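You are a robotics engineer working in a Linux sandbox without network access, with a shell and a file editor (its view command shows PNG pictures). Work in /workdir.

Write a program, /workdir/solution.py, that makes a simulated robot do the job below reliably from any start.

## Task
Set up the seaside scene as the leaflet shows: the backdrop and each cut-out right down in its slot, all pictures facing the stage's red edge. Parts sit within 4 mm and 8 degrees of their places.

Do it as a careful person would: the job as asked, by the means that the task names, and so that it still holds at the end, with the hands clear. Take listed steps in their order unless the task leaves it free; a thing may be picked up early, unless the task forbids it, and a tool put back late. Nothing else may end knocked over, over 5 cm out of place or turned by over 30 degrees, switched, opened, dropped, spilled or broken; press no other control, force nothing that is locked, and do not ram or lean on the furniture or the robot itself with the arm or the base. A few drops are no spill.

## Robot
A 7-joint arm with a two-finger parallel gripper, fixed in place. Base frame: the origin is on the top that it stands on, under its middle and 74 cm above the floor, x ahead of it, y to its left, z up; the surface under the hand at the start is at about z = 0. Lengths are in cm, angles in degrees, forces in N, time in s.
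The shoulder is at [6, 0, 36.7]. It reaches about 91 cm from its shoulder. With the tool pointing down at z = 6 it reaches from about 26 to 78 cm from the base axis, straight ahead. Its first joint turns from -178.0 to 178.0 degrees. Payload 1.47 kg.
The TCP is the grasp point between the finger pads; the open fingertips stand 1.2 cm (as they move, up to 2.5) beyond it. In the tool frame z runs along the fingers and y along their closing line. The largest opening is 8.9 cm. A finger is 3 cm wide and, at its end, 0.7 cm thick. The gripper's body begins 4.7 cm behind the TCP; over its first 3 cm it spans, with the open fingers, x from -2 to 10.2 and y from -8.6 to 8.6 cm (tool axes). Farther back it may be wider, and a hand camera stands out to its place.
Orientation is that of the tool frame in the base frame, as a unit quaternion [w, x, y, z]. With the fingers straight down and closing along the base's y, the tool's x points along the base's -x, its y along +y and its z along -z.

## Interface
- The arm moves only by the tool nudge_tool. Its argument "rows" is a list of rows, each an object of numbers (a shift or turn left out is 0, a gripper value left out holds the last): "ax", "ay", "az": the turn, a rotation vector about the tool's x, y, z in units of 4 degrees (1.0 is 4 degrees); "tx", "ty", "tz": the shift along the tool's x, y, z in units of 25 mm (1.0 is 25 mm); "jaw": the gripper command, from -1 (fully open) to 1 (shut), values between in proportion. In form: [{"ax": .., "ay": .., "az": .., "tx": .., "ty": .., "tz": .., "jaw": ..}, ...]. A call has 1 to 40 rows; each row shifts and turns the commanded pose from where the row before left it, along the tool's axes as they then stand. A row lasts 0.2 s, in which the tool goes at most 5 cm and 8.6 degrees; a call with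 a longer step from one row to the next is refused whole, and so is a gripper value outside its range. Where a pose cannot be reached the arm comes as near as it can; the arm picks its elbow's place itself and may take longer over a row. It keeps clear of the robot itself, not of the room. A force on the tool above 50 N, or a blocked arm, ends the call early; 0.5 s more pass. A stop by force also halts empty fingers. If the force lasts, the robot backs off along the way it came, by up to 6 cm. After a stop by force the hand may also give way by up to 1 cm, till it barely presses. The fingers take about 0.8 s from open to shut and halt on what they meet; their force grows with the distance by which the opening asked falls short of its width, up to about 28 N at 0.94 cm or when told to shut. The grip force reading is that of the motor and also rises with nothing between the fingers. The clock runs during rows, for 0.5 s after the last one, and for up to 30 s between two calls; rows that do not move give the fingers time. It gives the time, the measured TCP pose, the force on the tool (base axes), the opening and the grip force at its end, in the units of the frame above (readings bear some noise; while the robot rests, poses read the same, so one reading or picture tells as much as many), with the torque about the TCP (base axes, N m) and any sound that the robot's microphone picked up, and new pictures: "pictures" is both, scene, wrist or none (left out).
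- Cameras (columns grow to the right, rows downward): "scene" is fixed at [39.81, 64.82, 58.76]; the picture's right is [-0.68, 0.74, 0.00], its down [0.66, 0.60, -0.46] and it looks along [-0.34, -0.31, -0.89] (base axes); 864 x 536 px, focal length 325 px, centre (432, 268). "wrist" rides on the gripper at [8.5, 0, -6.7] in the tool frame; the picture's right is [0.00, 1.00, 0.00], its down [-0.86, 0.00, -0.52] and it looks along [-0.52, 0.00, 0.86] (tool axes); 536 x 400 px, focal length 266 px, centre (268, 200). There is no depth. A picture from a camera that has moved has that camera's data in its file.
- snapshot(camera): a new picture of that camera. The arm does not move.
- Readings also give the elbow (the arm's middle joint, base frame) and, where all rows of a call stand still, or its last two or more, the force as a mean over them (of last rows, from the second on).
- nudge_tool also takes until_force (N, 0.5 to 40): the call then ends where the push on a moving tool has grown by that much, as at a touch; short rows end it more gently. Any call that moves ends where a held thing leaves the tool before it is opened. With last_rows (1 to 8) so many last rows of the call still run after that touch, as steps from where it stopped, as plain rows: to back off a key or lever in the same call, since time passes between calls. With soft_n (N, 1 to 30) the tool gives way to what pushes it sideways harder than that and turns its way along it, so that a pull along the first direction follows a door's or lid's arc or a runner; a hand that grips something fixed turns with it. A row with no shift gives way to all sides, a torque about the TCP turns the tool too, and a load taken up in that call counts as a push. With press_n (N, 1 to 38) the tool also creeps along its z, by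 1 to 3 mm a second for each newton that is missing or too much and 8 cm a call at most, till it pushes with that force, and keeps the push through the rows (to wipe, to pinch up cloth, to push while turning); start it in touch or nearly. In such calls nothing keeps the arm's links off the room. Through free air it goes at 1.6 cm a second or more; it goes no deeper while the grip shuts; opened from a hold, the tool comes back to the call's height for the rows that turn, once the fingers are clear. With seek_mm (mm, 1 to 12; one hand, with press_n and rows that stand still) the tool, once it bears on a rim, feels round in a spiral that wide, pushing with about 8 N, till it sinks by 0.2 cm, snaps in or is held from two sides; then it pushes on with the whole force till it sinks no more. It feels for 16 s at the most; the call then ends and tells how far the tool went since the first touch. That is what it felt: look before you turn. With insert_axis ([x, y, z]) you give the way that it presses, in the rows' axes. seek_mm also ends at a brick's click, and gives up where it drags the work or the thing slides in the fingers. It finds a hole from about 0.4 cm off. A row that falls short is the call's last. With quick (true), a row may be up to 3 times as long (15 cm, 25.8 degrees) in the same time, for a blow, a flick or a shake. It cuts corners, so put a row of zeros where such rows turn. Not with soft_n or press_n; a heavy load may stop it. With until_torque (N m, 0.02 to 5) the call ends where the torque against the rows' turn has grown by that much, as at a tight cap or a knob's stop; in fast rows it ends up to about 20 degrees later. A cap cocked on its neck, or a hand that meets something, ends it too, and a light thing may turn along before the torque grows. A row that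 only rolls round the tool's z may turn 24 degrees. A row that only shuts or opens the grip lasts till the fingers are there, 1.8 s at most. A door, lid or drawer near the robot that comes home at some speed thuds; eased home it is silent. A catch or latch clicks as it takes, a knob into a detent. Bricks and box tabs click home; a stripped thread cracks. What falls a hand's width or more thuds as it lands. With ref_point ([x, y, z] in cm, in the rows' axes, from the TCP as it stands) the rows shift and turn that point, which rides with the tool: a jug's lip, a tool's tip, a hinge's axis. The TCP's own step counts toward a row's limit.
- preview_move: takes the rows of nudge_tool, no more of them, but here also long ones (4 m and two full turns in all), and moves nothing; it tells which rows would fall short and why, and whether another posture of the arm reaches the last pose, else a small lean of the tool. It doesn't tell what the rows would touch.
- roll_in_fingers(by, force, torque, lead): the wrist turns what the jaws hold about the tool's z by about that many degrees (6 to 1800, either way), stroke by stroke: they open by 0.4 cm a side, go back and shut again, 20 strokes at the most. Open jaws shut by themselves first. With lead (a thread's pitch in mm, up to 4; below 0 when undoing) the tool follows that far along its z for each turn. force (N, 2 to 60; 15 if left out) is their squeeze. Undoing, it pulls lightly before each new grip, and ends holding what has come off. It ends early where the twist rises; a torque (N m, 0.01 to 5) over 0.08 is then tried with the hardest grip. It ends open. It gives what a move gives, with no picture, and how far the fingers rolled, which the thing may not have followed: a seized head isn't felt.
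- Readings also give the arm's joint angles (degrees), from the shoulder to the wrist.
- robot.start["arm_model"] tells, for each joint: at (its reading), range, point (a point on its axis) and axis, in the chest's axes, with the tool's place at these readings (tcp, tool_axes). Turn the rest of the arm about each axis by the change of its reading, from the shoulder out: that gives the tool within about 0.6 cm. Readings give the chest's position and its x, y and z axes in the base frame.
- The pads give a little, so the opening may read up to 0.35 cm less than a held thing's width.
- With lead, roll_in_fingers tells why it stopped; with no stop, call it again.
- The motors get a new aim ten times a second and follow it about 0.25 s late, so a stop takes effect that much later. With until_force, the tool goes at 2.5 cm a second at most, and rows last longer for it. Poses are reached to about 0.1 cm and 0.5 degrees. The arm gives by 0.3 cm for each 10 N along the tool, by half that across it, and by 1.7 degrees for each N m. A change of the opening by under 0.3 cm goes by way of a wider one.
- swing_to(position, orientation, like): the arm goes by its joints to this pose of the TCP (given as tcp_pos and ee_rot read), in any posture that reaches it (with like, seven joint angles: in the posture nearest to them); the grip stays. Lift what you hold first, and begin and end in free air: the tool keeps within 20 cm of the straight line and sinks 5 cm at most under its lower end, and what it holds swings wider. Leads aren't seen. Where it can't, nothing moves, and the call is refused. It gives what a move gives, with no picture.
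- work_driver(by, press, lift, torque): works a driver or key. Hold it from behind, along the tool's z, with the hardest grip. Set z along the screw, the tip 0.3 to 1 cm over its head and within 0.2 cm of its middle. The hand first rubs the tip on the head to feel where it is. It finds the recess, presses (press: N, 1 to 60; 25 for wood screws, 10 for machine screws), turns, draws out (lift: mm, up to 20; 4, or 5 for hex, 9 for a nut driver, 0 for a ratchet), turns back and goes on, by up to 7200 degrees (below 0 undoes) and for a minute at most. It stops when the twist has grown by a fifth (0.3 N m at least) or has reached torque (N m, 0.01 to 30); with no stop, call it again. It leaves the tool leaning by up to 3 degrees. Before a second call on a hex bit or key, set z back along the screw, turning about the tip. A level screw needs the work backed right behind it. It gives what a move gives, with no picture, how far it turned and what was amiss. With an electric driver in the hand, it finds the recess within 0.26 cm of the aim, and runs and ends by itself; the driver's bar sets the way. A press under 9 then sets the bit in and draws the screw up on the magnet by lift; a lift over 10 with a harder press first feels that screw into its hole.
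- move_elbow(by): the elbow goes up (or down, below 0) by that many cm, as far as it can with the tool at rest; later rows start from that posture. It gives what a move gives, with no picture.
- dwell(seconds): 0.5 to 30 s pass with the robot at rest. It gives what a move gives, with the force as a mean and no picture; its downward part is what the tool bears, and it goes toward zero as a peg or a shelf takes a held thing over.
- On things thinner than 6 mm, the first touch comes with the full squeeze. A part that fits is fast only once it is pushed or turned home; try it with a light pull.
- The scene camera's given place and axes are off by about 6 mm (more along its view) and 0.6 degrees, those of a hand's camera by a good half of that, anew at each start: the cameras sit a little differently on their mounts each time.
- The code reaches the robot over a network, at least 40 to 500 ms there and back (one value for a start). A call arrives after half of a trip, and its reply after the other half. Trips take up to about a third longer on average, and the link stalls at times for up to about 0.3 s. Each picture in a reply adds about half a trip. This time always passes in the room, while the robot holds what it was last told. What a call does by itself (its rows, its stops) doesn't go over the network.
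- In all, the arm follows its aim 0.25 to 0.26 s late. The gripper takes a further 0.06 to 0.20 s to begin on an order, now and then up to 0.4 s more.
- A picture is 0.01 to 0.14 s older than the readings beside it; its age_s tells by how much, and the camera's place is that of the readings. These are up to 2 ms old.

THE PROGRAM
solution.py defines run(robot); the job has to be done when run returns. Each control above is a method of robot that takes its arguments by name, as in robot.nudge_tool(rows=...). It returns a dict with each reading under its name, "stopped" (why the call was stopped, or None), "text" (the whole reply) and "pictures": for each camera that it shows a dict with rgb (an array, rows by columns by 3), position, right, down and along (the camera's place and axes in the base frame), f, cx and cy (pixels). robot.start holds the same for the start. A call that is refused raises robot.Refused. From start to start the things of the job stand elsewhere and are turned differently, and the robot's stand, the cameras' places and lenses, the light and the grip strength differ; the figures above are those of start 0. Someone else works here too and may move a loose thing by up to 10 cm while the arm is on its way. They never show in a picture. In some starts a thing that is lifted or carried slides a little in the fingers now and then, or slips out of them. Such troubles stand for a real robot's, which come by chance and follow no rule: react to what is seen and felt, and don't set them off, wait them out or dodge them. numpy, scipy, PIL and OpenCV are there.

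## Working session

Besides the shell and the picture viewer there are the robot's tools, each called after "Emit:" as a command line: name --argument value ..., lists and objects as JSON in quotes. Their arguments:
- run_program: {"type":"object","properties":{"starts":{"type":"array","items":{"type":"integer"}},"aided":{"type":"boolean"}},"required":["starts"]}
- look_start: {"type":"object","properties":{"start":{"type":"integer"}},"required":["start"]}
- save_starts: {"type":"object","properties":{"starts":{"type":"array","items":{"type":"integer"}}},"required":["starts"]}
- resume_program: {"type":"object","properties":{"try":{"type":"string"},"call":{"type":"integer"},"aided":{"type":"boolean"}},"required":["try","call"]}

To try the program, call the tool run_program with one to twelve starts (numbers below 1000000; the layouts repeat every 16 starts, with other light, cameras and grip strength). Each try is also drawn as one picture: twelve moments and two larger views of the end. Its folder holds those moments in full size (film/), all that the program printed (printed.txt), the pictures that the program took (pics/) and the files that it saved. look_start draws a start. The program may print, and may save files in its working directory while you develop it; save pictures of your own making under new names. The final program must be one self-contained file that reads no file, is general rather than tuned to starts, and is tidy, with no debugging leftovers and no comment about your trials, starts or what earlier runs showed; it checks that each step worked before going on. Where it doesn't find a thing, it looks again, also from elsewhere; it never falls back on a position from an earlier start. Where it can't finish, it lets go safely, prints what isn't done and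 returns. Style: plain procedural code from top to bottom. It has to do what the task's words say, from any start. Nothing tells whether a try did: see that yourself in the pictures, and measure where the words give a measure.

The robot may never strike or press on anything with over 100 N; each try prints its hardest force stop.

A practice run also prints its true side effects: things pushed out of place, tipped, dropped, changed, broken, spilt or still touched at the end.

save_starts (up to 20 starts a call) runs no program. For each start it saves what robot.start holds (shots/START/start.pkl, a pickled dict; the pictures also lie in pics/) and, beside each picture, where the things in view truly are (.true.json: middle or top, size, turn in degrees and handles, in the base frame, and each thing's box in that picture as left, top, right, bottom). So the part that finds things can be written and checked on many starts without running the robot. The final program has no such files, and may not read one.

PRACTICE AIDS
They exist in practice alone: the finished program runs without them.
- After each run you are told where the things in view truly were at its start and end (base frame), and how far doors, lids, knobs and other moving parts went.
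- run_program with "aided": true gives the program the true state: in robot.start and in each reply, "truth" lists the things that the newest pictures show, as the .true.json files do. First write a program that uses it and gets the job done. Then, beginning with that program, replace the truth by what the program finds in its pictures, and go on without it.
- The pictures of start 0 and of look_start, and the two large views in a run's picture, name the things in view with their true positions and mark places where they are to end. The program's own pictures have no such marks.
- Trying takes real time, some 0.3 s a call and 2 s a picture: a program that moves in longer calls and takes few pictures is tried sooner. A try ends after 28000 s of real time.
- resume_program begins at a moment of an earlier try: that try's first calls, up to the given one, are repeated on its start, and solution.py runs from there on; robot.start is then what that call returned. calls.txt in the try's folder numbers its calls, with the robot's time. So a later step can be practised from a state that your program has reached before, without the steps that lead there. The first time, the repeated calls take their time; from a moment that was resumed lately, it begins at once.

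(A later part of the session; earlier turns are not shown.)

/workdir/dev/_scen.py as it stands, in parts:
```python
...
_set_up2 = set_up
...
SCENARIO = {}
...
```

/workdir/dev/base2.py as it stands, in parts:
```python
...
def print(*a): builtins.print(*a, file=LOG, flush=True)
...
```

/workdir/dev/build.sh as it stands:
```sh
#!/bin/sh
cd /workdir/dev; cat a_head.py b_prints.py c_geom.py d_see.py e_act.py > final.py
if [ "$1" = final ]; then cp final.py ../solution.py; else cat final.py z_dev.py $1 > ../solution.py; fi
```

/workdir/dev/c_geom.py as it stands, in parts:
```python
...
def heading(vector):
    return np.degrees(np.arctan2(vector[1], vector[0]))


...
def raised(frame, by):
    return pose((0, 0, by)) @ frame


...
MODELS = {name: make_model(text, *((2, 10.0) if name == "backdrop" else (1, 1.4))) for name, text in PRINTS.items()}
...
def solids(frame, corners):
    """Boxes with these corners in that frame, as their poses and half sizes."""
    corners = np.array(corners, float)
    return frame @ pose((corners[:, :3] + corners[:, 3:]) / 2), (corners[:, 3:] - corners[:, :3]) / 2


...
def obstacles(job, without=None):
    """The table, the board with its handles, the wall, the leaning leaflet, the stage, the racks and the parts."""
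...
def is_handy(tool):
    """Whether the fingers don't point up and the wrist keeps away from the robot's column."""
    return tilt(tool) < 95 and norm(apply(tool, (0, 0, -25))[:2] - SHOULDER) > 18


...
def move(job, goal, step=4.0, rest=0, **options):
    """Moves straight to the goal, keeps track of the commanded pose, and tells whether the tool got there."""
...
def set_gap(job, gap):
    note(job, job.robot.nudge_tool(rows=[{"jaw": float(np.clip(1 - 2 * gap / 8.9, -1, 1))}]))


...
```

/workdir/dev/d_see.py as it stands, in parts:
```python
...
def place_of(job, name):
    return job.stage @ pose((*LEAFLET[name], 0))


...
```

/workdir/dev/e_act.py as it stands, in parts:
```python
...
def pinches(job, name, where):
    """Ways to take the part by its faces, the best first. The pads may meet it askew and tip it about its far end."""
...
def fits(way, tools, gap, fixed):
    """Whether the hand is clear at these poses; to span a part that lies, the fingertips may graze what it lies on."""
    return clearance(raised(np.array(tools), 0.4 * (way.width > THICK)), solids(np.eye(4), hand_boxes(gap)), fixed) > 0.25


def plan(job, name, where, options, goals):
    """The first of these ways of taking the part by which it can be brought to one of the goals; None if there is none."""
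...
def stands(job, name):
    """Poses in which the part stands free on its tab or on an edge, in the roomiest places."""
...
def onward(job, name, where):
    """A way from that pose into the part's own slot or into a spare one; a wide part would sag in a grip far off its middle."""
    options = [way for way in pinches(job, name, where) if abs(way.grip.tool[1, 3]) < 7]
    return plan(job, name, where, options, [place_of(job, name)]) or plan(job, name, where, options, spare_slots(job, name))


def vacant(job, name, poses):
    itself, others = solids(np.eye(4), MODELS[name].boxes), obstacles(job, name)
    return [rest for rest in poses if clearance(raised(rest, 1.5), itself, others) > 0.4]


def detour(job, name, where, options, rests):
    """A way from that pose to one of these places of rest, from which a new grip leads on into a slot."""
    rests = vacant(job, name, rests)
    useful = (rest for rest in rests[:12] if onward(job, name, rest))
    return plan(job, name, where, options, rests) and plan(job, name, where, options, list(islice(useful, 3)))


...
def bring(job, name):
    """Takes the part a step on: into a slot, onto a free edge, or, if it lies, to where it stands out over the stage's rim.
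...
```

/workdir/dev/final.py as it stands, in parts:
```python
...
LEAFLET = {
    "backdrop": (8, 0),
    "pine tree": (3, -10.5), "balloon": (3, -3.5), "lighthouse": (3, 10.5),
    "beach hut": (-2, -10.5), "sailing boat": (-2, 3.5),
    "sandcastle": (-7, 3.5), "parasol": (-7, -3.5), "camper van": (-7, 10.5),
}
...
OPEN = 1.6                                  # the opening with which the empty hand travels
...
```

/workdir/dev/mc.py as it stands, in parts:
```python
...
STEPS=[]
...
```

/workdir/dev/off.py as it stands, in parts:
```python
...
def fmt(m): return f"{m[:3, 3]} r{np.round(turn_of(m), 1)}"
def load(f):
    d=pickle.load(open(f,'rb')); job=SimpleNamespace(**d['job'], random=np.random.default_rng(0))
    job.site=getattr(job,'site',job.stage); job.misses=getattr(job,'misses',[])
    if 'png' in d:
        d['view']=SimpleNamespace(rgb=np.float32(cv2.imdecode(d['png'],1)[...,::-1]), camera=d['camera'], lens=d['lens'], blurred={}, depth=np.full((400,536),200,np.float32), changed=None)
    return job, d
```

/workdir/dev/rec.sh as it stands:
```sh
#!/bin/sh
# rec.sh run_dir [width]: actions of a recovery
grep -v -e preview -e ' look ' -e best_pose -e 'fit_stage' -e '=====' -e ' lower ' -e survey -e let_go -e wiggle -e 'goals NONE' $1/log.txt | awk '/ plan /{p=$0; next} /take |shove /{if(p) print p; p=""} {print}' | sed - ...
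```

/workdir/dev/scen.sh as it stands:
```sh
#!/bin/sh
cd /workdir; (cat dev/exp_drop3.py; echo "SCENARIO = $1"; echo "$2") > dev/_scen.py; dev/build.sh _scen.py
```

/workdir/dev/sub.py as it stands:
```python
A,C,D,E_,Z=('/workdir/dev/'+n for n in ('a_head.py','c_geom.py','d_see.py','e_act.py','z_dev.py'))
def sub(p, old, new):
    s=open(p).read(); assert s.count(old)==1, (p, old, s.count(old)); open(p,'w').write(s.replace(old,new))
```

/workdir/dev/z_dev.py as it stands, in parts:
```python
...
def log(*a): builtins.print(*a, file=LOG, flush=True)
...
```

```bash
cd /workdir; cat > /tmp/b.py <<'E'
from mc import *
from collections import Counter
for f in glob.glob('/workdir/runs/030_start2/plan_040*')+glob.glob('/workdir/runs/030_start19/plan_056*'):
    job,d=load(f); name=d['name']; where=job.where[name]; fixed=obstacles(job,name); itself=solids(where,MODELS[name].boxes)
    print(name, {n:(inv(job.stage)@w)[:2,3].round(0).tolist() for n,w in job.where.items()})
    ok=[]
    for way in pinches(job,name,where):
        if is_handy(way.take) and fits(way,way.take,way.gap,fixed): ok.append(way)
    print(len(ok), Counter((w.kind[0],w.kind[2]) for w in ok))
    rests=vacant(job,name,stands(job,name)); print(len(stands(job,name)),len(rests),[ (int(heading(r[2,[2,1]])), (inv(job.stage)@r)[:2,3].round(0).tolist()) for r in rests[::2]])
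    w=plan(job,name,where,ok,rests); print(w and (w.kind, fmt(inv(job.stage)@w.goal)))
    print([bool(onward(job,name,r)) for r in rests[:16]])
E
dev/py /tmp/b.py
```

```text
lighthouse {'backdrop': [8.0, -0.0], 'balloon': [3.0, -4.0], 'pine tree': [4.0, 27.0], 'camper van': [-6.0, 21.0], 'parasol': [-6.0, 29.0], 'sailing boat': [6.0, -22.0], 'beach hut': [-4.0, -22.0], 'sandcastle': [-4.0, -29.0], 'lighthouse': [1.0, -15.0]}
1075 Counter({(np.int64(-120), np.int64(0)): 71, (np.int64(-105), np.int64(0)): 70, (np.int64(-120), np.int64(-10)): 42, (np.int64(-120), np.int64(10)): 42, (np.int64(-90), np.int64(0)): 38, (np.int64(-105), np.int64(-10)): 38, (np.int64(-105), np.int64(10)): 38, (np.int64(-120), np.int64(-18)): 33, (np.int64(-120), np.int64(18)): 33, (np.int64(-90), np.int64(-10)): 31, (np.int64(-90), np.int64(10)): 31, (np.int64(-150), np.int64(-10)): 29, (np.int64(-150), np.int64(-18)): 29, (np.int64(-150), np.int64(10)): 29, (np.int64(-150), np.int64(-25)): 29, (np.int64(-150), np.int64(18)): 29, (np.int64(-150), np.int64(25)): 29, (np.int64(-150), np.int64(31)): 28, (np.int64(-150), np.int64(-31)): 27, (np.int64(-105), np.int64(-18)): 26, (np.int64(-105), np.int64(18)): 26, (np.int64(-150), np.int64(37)): 25, (np.int64(-105), np.int64(25)): 22, (np.int64(-120), np.int64(-25)): 21, (np.int64(-120), np.int64(25)): 21, (np.int64(-150), np.int64(-37)): 20, (np.int64(-105), np.int64(-25)): 19, (np.int64(-120), np.int64(-31)): 19, (np.int64(-120), np.int64(31)): 19, (np.int64(-90), np.int64(-18)): 17, (np.int64(-90), np.int64(18)): 17, (np.int64(-120), np.int64(-37)): 16, (np.int64(-120), np.int64(37)): 16, (np.int64(-105), np.int64(-31)): 14, (np.int64(-105), np.int64(31)): 14, (np.int64(-105), np.int64(-37)): 12, (np.int64(-105), np.int64(37)): 12, (np.int64(-90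), np.int64(25)): 10, (np.int64(-90), np.int64(-25)): 9, (np.int64(-90), np.int64(-31)): 7, (np.int64(-90), np.int64(-37)): 6, (np.int64(-90), np.int64(31)): 3, (np.int64(-75), np.int64(0)): 2, (np.int64(-75), np.int64(-10)): 2, (np.int64(-75), np.int64(10)): 2, (np.int64(-90), np.int64(37)): 2})
12 12 [(0, [-4.0, 0.0]), (0, [-4.0, -7.0]), (-99, [-4.0, -4.0]), (-99, [-4.0, -11.0]), (99, [-4.0, 4.0]), (99, [-4.0, -3.0])]
((np.int64(-90), -90, np.int64(0)), '[-4.5   4.27  2.39] r[99. -0. -0.]')
[True, True, True, True, True, True, True, True, True, True, True, True]
sandcastle {'backdrop': [8.0, 0.0], 'balloon': [3.0, -4.0], 'camper van': [-6.0, 22.0], 'parasol': [-6.0, 29.0], 'lighthouse': [3.0, 10.0], 'sailing boat': [-2.0, 3.0], 'beach hut': [-2.0, -10.0], 'pine tree': [3.0, -11.0], 'sandcastle': [-2.0, -17.0]}
1618 Counter({(np.int64(-150), np.int64(-10)): 78, (np.int64(-150), np.int64(0)): 73, (np.int64(-150), np.int64(10)): 68, (np.int64(-120), np.int64(25)): 58, (np.int64(-120), np.int64(-25)): 58, (np.int64(-120), np.int64(-31)): 58, (np.int64(-120), np.int64(18)): 55, (np.int64(-120), np.int64(-18)): 55, (np.int64(-120), np.int64(-37)): 52, (np.int64(-120), np.int64(10)): 51, (np.int64(-120), np.int64(-10)): 51, (np.int64(-90), np.int64(0)): 47, (np.int64(-105), np.int64(31)): 46, (np.int64(-105), np.int64(-31)): 46, (np.int64(-105), np.int64(25)): 45, (np.int64(-105), np.int64(-25)): 45, (np.int64(-105), np.int64(37)): 44, (np.int64(-105), np.int64(-37)): 44, (np.int64(-105), np.int64(18)): 42, (np.int64(-105), np.int64(-18)): 42, (np.int64(-105), np.int64(10)): 39, (np.int64(-105), np.int64(-10)): 39, (np.int64(-90), np.int64(31)): 34, (np.int64(-90), np.int64(37)): 34, (np.int64(-120), np.int64(31)): 34, (np.int64(-90), np.int64(25)): 33, (np.int64(-75), np.int64(0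)): 32, (np.int64(-75), np.int64(18)): 32, (np.int64(-90), np.int64(18)): 32, (np.int64(-90), np.int64(10)): 31, (np.int64(-75), np.int64(25)): 31, (np.int64(-75), np.int64(31)): 31, (np.int64(-75), np.int64(10)): 30, (np.int64(-90), np.int64(-10)): 22, (np.int64(-75), np.int64(37)): 22, (np.int64(-90), np.int64(-18)): 21, (np.int64(-90), np.int64(-25)): 20, (np.int64(-120), np.int64(37)): 16, (np.int64(-150), np.int64(-18)): 11, (np.int64(-150), np.int64(18)): 11, (np.int64(-75), np.int64(-10)): 5})
28 28 [(0, [-0.0, -24.0]), (0, [-9.0, -24.0]), (-46, [-0.0, -25.0]), (-46, [-9.0, -25.0]), (46, [-0.0, -23.0]), (46, [-9.0, -23.0]), (-101, [-0.0, -26.0]), (-101, [-9.0, -26.0]), (101, [-0.0, -22.0]), (101, [-9.0, -22.0]), (134, [-0.0, -23.0]), (134, [-9.0, -23.0]), (-141, [-0.0, -25.0]), (-141, [-9.0, -25.0])]
((np.int64(-75), -90, np.int64(0)), '[ -0.5  -22.41   0.53] r[101.  -0.  -0.]')
[True, True, True, True, True, True, True, True, True, True, True, True, True, True, True, True]
```

```bash
cd /workdir; cat > /tmp/a.py <<'E'
from sub import *
sub(E_, '''    useful = (rest for rest in rests[:12] if onward(job, name, rest))
    return plan(job, name, where, options, rests) and plan(job, name, where, options, list(islice(useful, 3)))
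''', '''    for _ in range(12):
        way = plan(job, name, where, options, rests)
        if way is None or onward(job, name, way.goal):
            return way
        rests = [rest for rest in rests if rest is not way.goal]
    return None
''')
E
dev/py /tmp/a.py; dev/build.sh final; cat > /tmp/b.py <<'E'
from mc import *
for f in glob.glob('/workdir/runs/030_start2/plan_040*')+glob.glob('/workdir/runs/030_start19/plan_056*'):
    job,d=load(f); name=d['name']; STEPS.clear(); t=time.time()
    w0=inv(job.stage)@job.where[name]
    for i in range(4):
        if bring(job,name) is None or np.allclose(job.where[name],place_of(job,name)): break
    print(f[-28:],name,STEPS,round(time.time()-t))
E
dev/py /tmp/b.py;  (dev/py dev/mc.py 3 flat0 flat1 edge > /tmp/mc1.txt &  dev/py dev/mc.py 4 flat0 flat1 edge > /tmp/mc2.txt; wait); cat /tmp/mc1.txt /tmp/mc2.txt | grep -c OK; grep -h NO /tmp/mc1.txt /tmp/mc2.txt | cut -c1-150
cat > /tmp/extra2.py <<'E'
_run2 = run
def run(robot):
    k = int(round(abs(robot.start['tcp_pos'][0]) * 100 + abs(robot.start['tcp_pos'][1]) * 100)) + SALT; r = np.random.default_rng(k)
    names = list(LEAFLET)[1:]; chosen = r.choice(8, 4, replace=False)
    SCENARIO['backdrop'] = None
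    for i, n in enumerate(names): SCENARIO[n] = (('move', 'still')[int(r.random() < 0.25)], None) if i in chosen else None
    log(SCENARIO); _run2(robot)
def set_up(job, name):
    LIMIT[0] = job.reply['clock'] + 500
    try: return _set_up2(job, name)
    except TimeoutError:
        log('TIME LIMIT', name); LIMIT[0] = 1e9; job.aim = job.tool; set_gap(job, OPEN); move(job, raised(job.aim, 10))
    finally: LIMIT[0] = 1e9
SALT = 1
E
sh dev/scen.sh "{}" "$(cat /tmp/extra2.py)"
```

```text
uns/030_start2/plan_0402.pkl lighthouse ['pinch[-90, -90, 0]>rest', 'pinch[-60, 90, 0]>slot'] 11
ns/030_start19/plan_0566.pkl sandcastle ['pinch[-75, -90, 0]>rest', 'pinch[-60, 90, 0]>slot'] 13
46
NO  lighthou flat1 [3.7 4.7 1.3] up [ 1.  -0.   0.2] 94s 
NO  sailing  flat1 [1.8 3.6 0.6] up [-1.  -0.   0.1] 50s 
NO  lighthou edge [ 5.3 -3.4  1.6] up [ 0.  -1.  -0.2] 16s 
NO  sailing  edge [ 0.5 -9.2  2. ] up [ 0.   1.  -0.3] 17s 
```

Emit:
run_program --starts '[5,2,19,13]' --aided true

```text
start 5: the program ran to its end; ended at 937 s after 702 calls; force stops 0; side effects: none; picture: runs/031_start5/film.png
truly, at the start (base frame, cm): seaside backdrop middle [44.0, 56.0, 8.5], turned -90.0 degrees; lighthouse cut-out middle [34.5, 9.0, 6.8], turned -90.0 degrees; balloon cut-out middle [32.5, 59.5, 6.7], turned -90.0 degrees; pine tree cut-out middle [32.5, 67.0, 6.4], turned -90.0 degrees; sailing boat cut-out middle [34.5, 16.6, 5.5], turned -90.0 degrees; beach hut cut-out middle [24.5, 16.5, 5.0], turned -90.0 degrees; camper van cut-out middle [23.5, 59.5, 4.1], turned -90.0 degrees; sandcastle cut-out middle [24.5, 9.0, 4.2], turned -90.0 degrees; parasol cut-out middle [23.5, 67.0, 4.7], turned -90.0 degrees; slotted stage middle [29.0, 38.0, 2.2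], turned -90.0 degrees; cut-out board middle [32.5, 38.0, 2.1], turned -90.0 degrees; seaside scene leaflet middle [58.5, 2.3, 13.3], turned -90.0 degrees
truly, at the end (base frame, cm): seaside backdrop middle [37.0, 38.1, 9.1], turned -90.0 degrees; lighthouse cut-out middle [32.0, 48.5, 7.4], turned -90.0 degrees; balloon cut-out middle [32.1, 34.5, 7.3], turned -90.0 degrees; pine tree cut-out middle [32.1, 27.5, 7.0], turned -90.0 degrees; sailing boat cut-out middle [27.0, 41.6, 6.1], turned -90.0 degrees; beach hut cut-out middle [27.0, 27.5, 5.6], turned -90.0 degrees; camper van cut-out middle [22.0, 48.5, 4.7], turned -90.0 degrees; sandcastle cut-out middle [22.0, 41.5, 4.8], turned -90.0 degrees; parasol cut-out middle [22.0, 34.5, 5.3], turned -90.0 degrees; slotted stage middle [29.0, 38.0, 2.2], turned -90.0 degrees; cut-out board middle [32.5, 38.0, 2.1], turned -90.0 degrees
The scene is set up.

start 2: the program ran to its end; ended at 1037 s after 736 calls; force stops 0; side effects: none; picture: runs/031_start2/film.png
truly, at the start (base frame, cm): seaside backdrop middle [39.0, 61.0, 8.5], turned -90.0 degrees; lighthouse cut-out middle [29.5, 14.0, 6.8], turned -90.0 degrees; balloon cut-out middle [27.5, 64.5, 6.7], turned -90.0 degrees; pine tree cut-out middle [27.5, 72.0, 6.4], turned -90.0 degrees; sailing boat cut-out middle [29.5, 21.6, 5.5], turned -90.0 degrees; beach hut cut-out middle [19.5, 21.5, 5.0], turned -90.0 degrees; camper van cut-out middle [18.5, 64.5, 4.1], turned -90.0 degrees; sandcastle cut-out middle [19.5, 14.0, 4.2], turned -90.0 degrees; parasol cut-out middle [18.5, 72.0, 4.7], turned -90.0 degrees; slotted stage middle [24.0, 43.0, 2.2], turned -90.0 degrees
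truly, at the end (base frame, cm): seaside backdrop middle [32.0, 42.9, 9.1], turned -90.0 degrees; lighthouse cut-out middle [27.0, 53.5, 7.4], turned -90.0 degrees; balloon cut-out middle [27.0, 39.5, 7.3], turned -90.0 degrees; pine tree cut-out middle [27.0, 32.5, 7.0], turned -90.0 degrees; sailing boat cut-out middle [22.0, 46.6, 6.1], turned -90.0 degrees; beach hut cut-out middle [22.0, 32.5, 5.6], turned -90.0 degrees; camper van cut-out middle [16.9, 53.5, 4.7], turned -90.0 degrees; sandcastle cut-out middle [17.0, 46.5, 4.8], turned -90.0 degrees; parasol cut-out middle [17.0, 39.5, 5.3], turned -90.0 degrees; slotted stage middle [24.0, 43.0, 2.2], turned -90.0 degrees; cut-out board middle [27.5, 43.0, 2.1], turned -90.0 degrees
The scene is set up.

start 19: the program ran to its end; ended at 1866 s after 1270 calls; force stops 0; side effects: none; picture: runs/031_start19/film.png
truly, at the start (base frame, cm): seaside backdrop middle [39.0, 46.0, 8.5], turned -90.0 degrees; lighthouse cut-out middle [29.5, -1.0, 6.8], turned -90.0 degrees; balloon cut-out middle [27.5, 49.5, 6.7], turned -90.0 degrees; pine tree cut-out middle [27.5, 57.0, 6.4], turned -90.0 degrees; sailing boat cut-out middle [29.5, 6.6, 5.5], turned -90.0 degrees; beach hut cut-out middle [19.5, 6.5, 5.0], turned -90.0 degrees; camper van cut-out middle [18.5, 49.5, 4.1], turned -90.0 degrees; sandcastle cut-out middle [19.5, -1.0, 4.2], turned -90.0 degrees; parasol cut-out middle [18.5, 57.0, 4.7], turned -90.0 degrees; slotted stage middle [24.0, 28.0, 2.2], turned -90.0 degrees; cut-out board middle [27.5, 28.0, 2.1], turned -90.0 degrees; seaside scene leaflet middle [54.6, -6.7, 13.3], turned -91.0 degrees
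truly, at the end (base frame, cm): seaside backdrop middle [32.0, 28.0, 9.1], turned -90.0 degrees; lighthouse cut-out middle [27.0, 38.5, 7.4], turned -90.0 degrees; balloon cut-out middle [27.0, 24.5, 7.3], turned -90.0 degrees; pine tree cut-out middle [27.0, 17.5, 7.0], turned -89.0 degrees; sailing boat cut-out middle [22.0, 31.6, 6.1], turned -90.0 degrees; beach hut cut-out middle [14.5, 6.8, 1.4], turned -76.0 degrees; camper van cut-out middle [17.0, 38.6, 4.7], turned -90.0 degrees; sandcastle cut-out middle [17.0, 31.5, 4.8], turned -90.0 degrees; parasol cut-out middle [17.0, 24.5, 5.3], turned -90.0 degrees; slotted stage middle [24.0, 28.0, 2.2], turned -90.0 degrees; cut-out board middle [27.5, 28.0, 2.1], turned -90.0 degrees
Not done; not in their slots: beach hut

start 13: the program ran to its end; ended at 1296 s after 789 calls; force stops 0; side effects: none; picture: runs/031_start13/film.png
truly, at the start (base frame, cm): seaside backdrop middle [39.0, 61.0, 8.5], turned -90.0 degrees; lighthouse cut-out middle [29.5, 14.0, 6.8], turned -90.0 degrees; balloon cut-out middle [27.5, 64.5, 6.7], turned -90.0 degrees; pine tree cut-out middle [27.5, 72.0, 6.4], turned -90.0 degrees; sailing boat cut-out middle [29.5, 21.6, 5.5], turned -90.0 degrees; beach hut cut-out middle [19.5, 21.5, 5.0], turned -90.0 degrees; camper van cut-out middle [18.5, 64.5, 4.1], turned -90.0 degrees; sandcastle cut-out middle [19.5, 14.0, 4.2], turned -90.0 degrees; parasol cut-out middle [18.5, 72.0, 4.7], turned -90.0 degrees; slotted stage middle [24.0, 43.0, 2.2], turned -90.0 degrees; cut-out board middle [27.5, 43.0, 2.1], turned -90.0 degrees; seaside scene leaflet middle [54.0, 8.5, 13.3], turned -90.0 degrees
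truly, at the end (base frame, cm): seaside backdrop middle [32.0, 42.9, 9.1], turned -90.0 degrees; lighthouse cut-out middle [27.0, 53.5, 7.4], turned -90.0 degrees; balloon cut-out middle [27.0, 39.5, 7.3], turned -90.0 degrees; pine tree cut-out middle [27.0, 32.5, 7.0], turned -90.0 degrees; sailing boat cut-out middle [22.0, 46.5, 6.1], turned -90.0 degrees; beach hut cut-out middle [22.0, 32.5, 5.6], turned -90.0 degrees; camper van cut-out middle [17.0, 53.4, 4.7], turned -90.0 degrees; sandcastle cut-out middle [17.0, 46.5, 4.8], turned -90.0 degrees; parasol cut-out middle [17.0, 39.5, 5.3], turned -90.0 degrees; slotted stage middle [24.0, 43.0, 2.2], turned -90.0 degrees; cut-out board middle [27.5, 43.0, 2.1], turned -90.0 degrees
The scene is set up.
```

```bash
cd /workdir; cat > dev/sum.sh <<'E'
#!/bin/sh
for d in runs/$1_*; do echo "--- $d"; grep -e DROP -e 'RESULT.*False' -e ' search ' -e 'TIME' -e check_sc -e backdrop_lean -e 'take False' -e 'insert.*False' -e 'is_seated.*False' -e shove -e rise -e Traceback -e ' swing ' $d/log.txt | sed -e 's/  */ /g' -e 's/ around [^|]*//' -e 's/^\[\([0-9]*\) t[0-9]* [0-9]*s\]/\1/' -e 's/ gap 0.0[0-9]*$//' | cut -c1-${2:-120}; done
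E
sh dev/sum.sh 031
```

```text
--- runs/031_start13
DROP balloon still at [ 3.41 13.44 13. ]
194 search balloon True| true [21.4, 56.6, 3.6] yaw -90.0 tilt 90 foot 3.3
DROP lighthouse move at [ 1.14 10.43 12.86]
337 search lighthouse True| true [25.0, 49.3, 8.8] yaw -91.0 tilt 0 foot 3.3
DROP parasol move at [-8.95 4.39 8.16]
637 search parasol True| true [14.8, 73.8, 3.8] yaw -90.0 tilt 83 foot 0.5
DROP camper van move at [-7.03 10.53 6.77]
734 search camper van True| true [17.8, 60.2, 4.4] yaw -92.0 tilt 7 foot 1.3
771 backdrop_lean 0.5 | true [32.0, 42.9, 9.1] yaw -90.0 tilt 0 foot 1.9
789 check_scene 9
--- runs/031_start19
DROP pine tree still at [ 2.4 -10.45 12.89]
152 search pine tree True| true [26.4, 17.6, 8.4] yaw -90.0 tilt 0 foot 3.3
DROP beach hut move at [-1.95 -9.95 9.14]
423 search beach hut True| true [14.4, 6.8, 1.4] yaw -76.0 tilt 90 foot 1.1
RESULT beach hut False
DROP sandcastle move at [-2.23 -0.4 13.52]
618 search sandcastle True| true [24.9, 14.4, 3.6] yaw -89.0 tilt 90 foot 3.3
653 shove sandcastle False [ -4.68 -14.13 0.3 ] r[-0.3 90. 0.3]
DROP camper van move at [-6.77 10.38 6.9 ]
860 search camper van True| true [18.2, 45.1, 5.1] yaw -89.0 tilt 29 foot 1.3
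903 backdrop_lean 0.25 | true [32.0, 28.0, 9.1] yaw -90.0 tilt 0 foot 1.9
915 is_seated pine tree False | true [27.0, 19.1, 7.5] yaw -90.0 tilt 21 foot 1.7
915 check_scene 7
1260 search beach hut False| true [14.5, 6.8, 1.4] yaw -76.0 tilt 90 foot 1.1
RESULT beach hut False
1264 backdrop_lean 0.25 | true [32.0, 28.0, 9.1] yaw -90.0 tilt 0 foot 1.9
1270 check_scene 8
--- runs/031_start2
DROP pine tree move at [ 2.13 -10.3 13.06]
141 search pine tree True| true [26.1, 44.1, 8.4] yaw -90.0 tilt 0 foot 3.3
DROP lighthouse move at [ 1.18 -3.53 12.86]
291 search lighthouse True| true [25.3, 19.0, 2.8] yaw 91.0 tilt 98 foot -0.3
DROP parasol move at [-9.06 5.6 8.09]
603 search parasol True| true [15.1, 60.5, 4.5] yaw -90.0 tilt 0 foot 1.1
DROP camper van move at [-7.08 10.4 6.86]
693 search camper van True| true [17.6, 60.3, 4.4] yaw -90.0 tilt 7 foot 1.3
730 backdrop_lean 0.5 | true [32.0, 42.9, 9.1] yaw -90.0 tilt 0 foot 1.9
736 check_scene 9
--- runs/031_start5
DROP pine tree still at [ 2. -0.53 12.84]
142 search pine tree True| true [31.1, 38.0, 8.4] yaw -90.0 tilt 0 foot 3.3
DROP sailing boat move at [ 0.08 -21.3 9.65]
388 search sailing boat True| true [32.6, 16.5, 6.0] yaw -90.0 tilt 30 foot 2.2
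DROP sandcastle move at [-6.28 -5.65 7.31]
518 search sandcastle True| true [23.6, 18.5, 5.6] yaw -91.0 tilt 0 foot 2.7
DROP camper van move at [-6.83 11.77 6.82]
651 search camper van True| true [23.1, 57.8, 5.5] yaw -90.0 tilt 0 foot 2.7
690 backdrop_lean 0.5 | true [37.0, 38.1, 9.1] yaw -90.0 tilt 0 foot 1.9
702 check_scene 9
```

```bash
cd /workdir; cat > /tmp/b.py <<'E'
from off import *
prev=None
for f in sorted(glob.glob('/workdir/runs/031_start19/view_*.pkl')):
    d=pickle.load(open(f,'rb')); t=next((t for k,t in d['truth'].items() if 'pine' in k),None)
    k=t and (t['tilt'],)
    if k!=prev: print(f[-8:],d['now'],t and (t['centre'],t['tilt']))
    prev=k
E
dev/py /tmp/b.py; sed -n '/===== sandcastle/,/RESULT/p' runs/031_start19/log.txt > /tmp/x/log.txt; sh dev/rec.sh /tmp/x 190 | sed -n '/DROP/,$p' | head -22
```

```text
0005.pkl  ([27.5, 57.0, 6.4], 0)
0709.pkl sandcastle ([27.0, 19.0, 7.5], 20)
0753.pkl sandcastle ([27.0, 19.1, 7.5], 21)
0943.pkl pine tree ([27.1, 17.4, 11.0], 0)
DROP sandcastle move at [-2.23 -0.4 13.52] gap 0.0
552 bring sandcastle [21.57 27.62 23.45]
581 locate sandcastle False [19.49 -1. 4.27] [ -4.54 -28.99 -0.6 ] | true [24.9, 14.4, 3.6] y-89.0 t90 f3.3
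618 locate sandcastle True [24.95 14.37 3.62] [ -0.64 -13.65 0.3 ] r[-0.4 90 0.4] | true [24.9, 14.4, 3.6] y-89.0 t90 f3.3
618 search sandcastle True around [21.57 27.62 23.45] | true [24.9, 14.4, 3.6] y-89.0 t90 f3.3
653 plan sandcastle 30 goals grip [0 -3.3 2.87] kind [ 75 -90 -37] w 0.6 t53 depth 0.85 goal [ -2. -10.5 0 ]
653 shove sandcastle False [ -4.68 -14.13 0.3 ] r[-0.3 90 0.3]
660 plan sandcastle 1 goals grip [0 -0.09 3.25] kind [ 12 -90 0] w 0.6 t34 depth 0.65 goal [-7. 3.5 0 ]
673 take True gap 0.62 | true [24.9, 15.3, 8.0] y-87.0 t91 f6.0
676 move STOP [23.6 1.2 6.33] want [23.64 1.25 -3.4 ] F [0.7, 0.0, -0.1] gap 0.62 stop
682 bring sandcastle [23.57 4.54 4.86]
712 locate sandcastle True [23.58 3.91 4.15] [ -0.5 -25.15 -0.29] r[-43.7 -2. -0.4] | true [23.6, 3.9, 4.1] y-90.0 t43 f0.0
718 plan sandcastle 1 goals grip [0 0 3.3] kind [ 0 90 0] w 0.6 t44 depth 0.85 goal [-7. 3.5 0 ]
728 take True gap 0.59 | true [23.5, 3.9, 8.9] y-91.0 t44 f4.8
735 move STOP [15.73 31.45 8.46] want [15.78 31.5 7. ] F [-0.2, -0.7, 1.2] gap 0.59 stop
736 feel_tab FELT tab [15.68 31.46 4.82] mid [15.68 31.46 7.77] r[-0.06 0.16 0.16] | true [15.7, 31.5, 7.8] y-90.0 t0 f4.8
741 move STOP [16.98 31.53 8.26] want [16.99 31.54 7.61] F [0.8, -0.4, 0.6] gap 0.59 stop
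743 push_in depth 0.88 of 0.85 gap 0.59
743 insert sandcastle True
749 bring sandcastle [16.98 31.5 6.09]
756 is_seated sandcastle True | true [17.0, 31.5, 4.8] y-90.0 t0 f1.9
RESULT sandcastle True
```

```bash
cd /workdir; dev/build.sh final; cp solution.py dev/final_031.py; wc -l solution.py; awk 'length>120' solution.py | wc -l; for f in dev/[a-e]_*.py; do awk -v f=$(basename $f) 'length>120{print f":"NR": "length}' $f; done | tr '\n' ' '; python3 -m pyflakes solution.py; python3 -c "import black" ; python3 --version; head -c 1500 dev/b_prints.py; awk '{print length}' dev/b_prints.py | sort -n | tail -3
```

```text
1248 solution.py
62
b_prints.py:13: 122 b_prints.py:16: 125 b_prints.py:22: 156 b_prints.py:26: 160 b_prints.py:29: 207 c_geom.py:113: 121 c_geom.py:154: 121 c_geom.py:216: 136 c_geom.py:281: 122 c_geom.py:287: 127 d_see.py:9: 125 d_see.py:17: 124 d_see.py:30: 125 d_see.py:50: 125 d_see.py:55: 125 d_see.py:91: 124 d_see.py:101: 125 d_see.py:103: 125 d_see.py:116: 130 d_see.py:129: 124 d_see.py:131: 122 d_see.py:170: 123 d_see.py:186: 145 d_see.py:227: 146 d_see.py:258: 128 d_see.py:292: 126 d_see.py:295: 135 d_see.py:298: 124 d_see.py:330: 131 d_see.py:353: 132 d_see.py:358: 125 d_see.py:365: 124 d_see.py:370: 135 d_see.py:383: 121 d_see.py:386: 140 d_see.py:391: 127 d_see.py:406: 134 d_see.py:410: 148 e_act.py:12: 122 e_act.py:18: 129 e_act.py:26: 124 e_act.py:46: 133 e_act.py:66: 122 e_act.py:67: 153 e_act.py:73: 122 e_act.py:77: 123 e_act.py:80: 122 e_act.py:97: 121 e_act.py:130: 121 e_act.py:139: 129 e_act.py:140: 150 e_act.py:145: 122 e_act.py:157: 128 e_act.py:159: 124 e_act.py:203: 134 e_act.py:218: 126 e_act.py:272: 124 e_act.py:318: 127 e_act.py:321: 128 e_act.py:346: 124 e_act.py:368: 125 e_act.py:385: 121 Python 3.13.15
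# Shapes in mm, as seen from the front, from the middle of the line where the part meets its tab. The first
# shape of a part is its outline. "|" starts a right half that is mirrored, "o" an oval (middle, half axes).
PRINTS = {
    "backdrop": """white | 135,0 135,130; sky | 135,53 135,130; haze | 135,53 135,85; sea | 135,17 135,53
        sand | 135,0 135,17; hill 41,53 50,65 75,72 100,74 115,82 135,85 135,53; yellow o -42,105 10,10
        white o -98,111 22,8; white o 6,87 22,8; white o 93,113 22,8""",
    "lighthouse": """white | 23.5,0 22,4 18,7 13,10 9.5,71 12,71 12,77 8,77 8,85 10,86 1.5,97
        black | 22.5,0 20,4 13,7.5 0,9; black | 3,8 3,16; red | 11.5,17 11,28; red | 10,39 9.5,50
        red | 8,61 7.5,72; black | 11,72 11,76; sand | 6.5,76 6.5,86; red | 8.5,86 0,95""",
    "balloon": """white | 21,0 20,3 15,5.5 7.5,7.5 7.5,13 10,30 24.5,52 27,60 27.5,67 26,76 21.5,84 15,90 5,94.5
        orange | 8,30 22.5,52 26,64 24.5,75 20,83 14,89 3,93; yellow | 6,30 16,52 19.5,65 17.5,78 12,88 3,92
        orange | 4,30 11,52 12.5,65 11.5,78 2,92; red | 1.5,30 4.5,60 4,80 1,92; brown | 6,4 6,14""",
    "pine tree": """white | 20.5,0 19,3 13,6 5,7.5 5,11 27,13 27,15 17,27 21.5,29 21.5,31 14.5,43 16.5,46 11,58 12,61 2,89
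        green | 3,12.5 25.5,14 11.5,29 20.5,30 9,46 15.5,46 8,60 10.5,60 0,86.5; hill | 19,0 17,3 10,5.5 0,6
        brown | 3.5,6 3.5,12.5""",
    "sailing boat": """white 26,0 26,4 24,6.5 28.5,14 27.5,17 5.5,62 11,66 0,71 -2,70 -2,60 -29,16 -29,13 -24,6.5 156
160
207
python3.13: No module named pyflakes
Traceback (most recent call last):
  File "<string>", line 1, in <module>
    import black
ModuleNotFoundError: No module named 'black'
```

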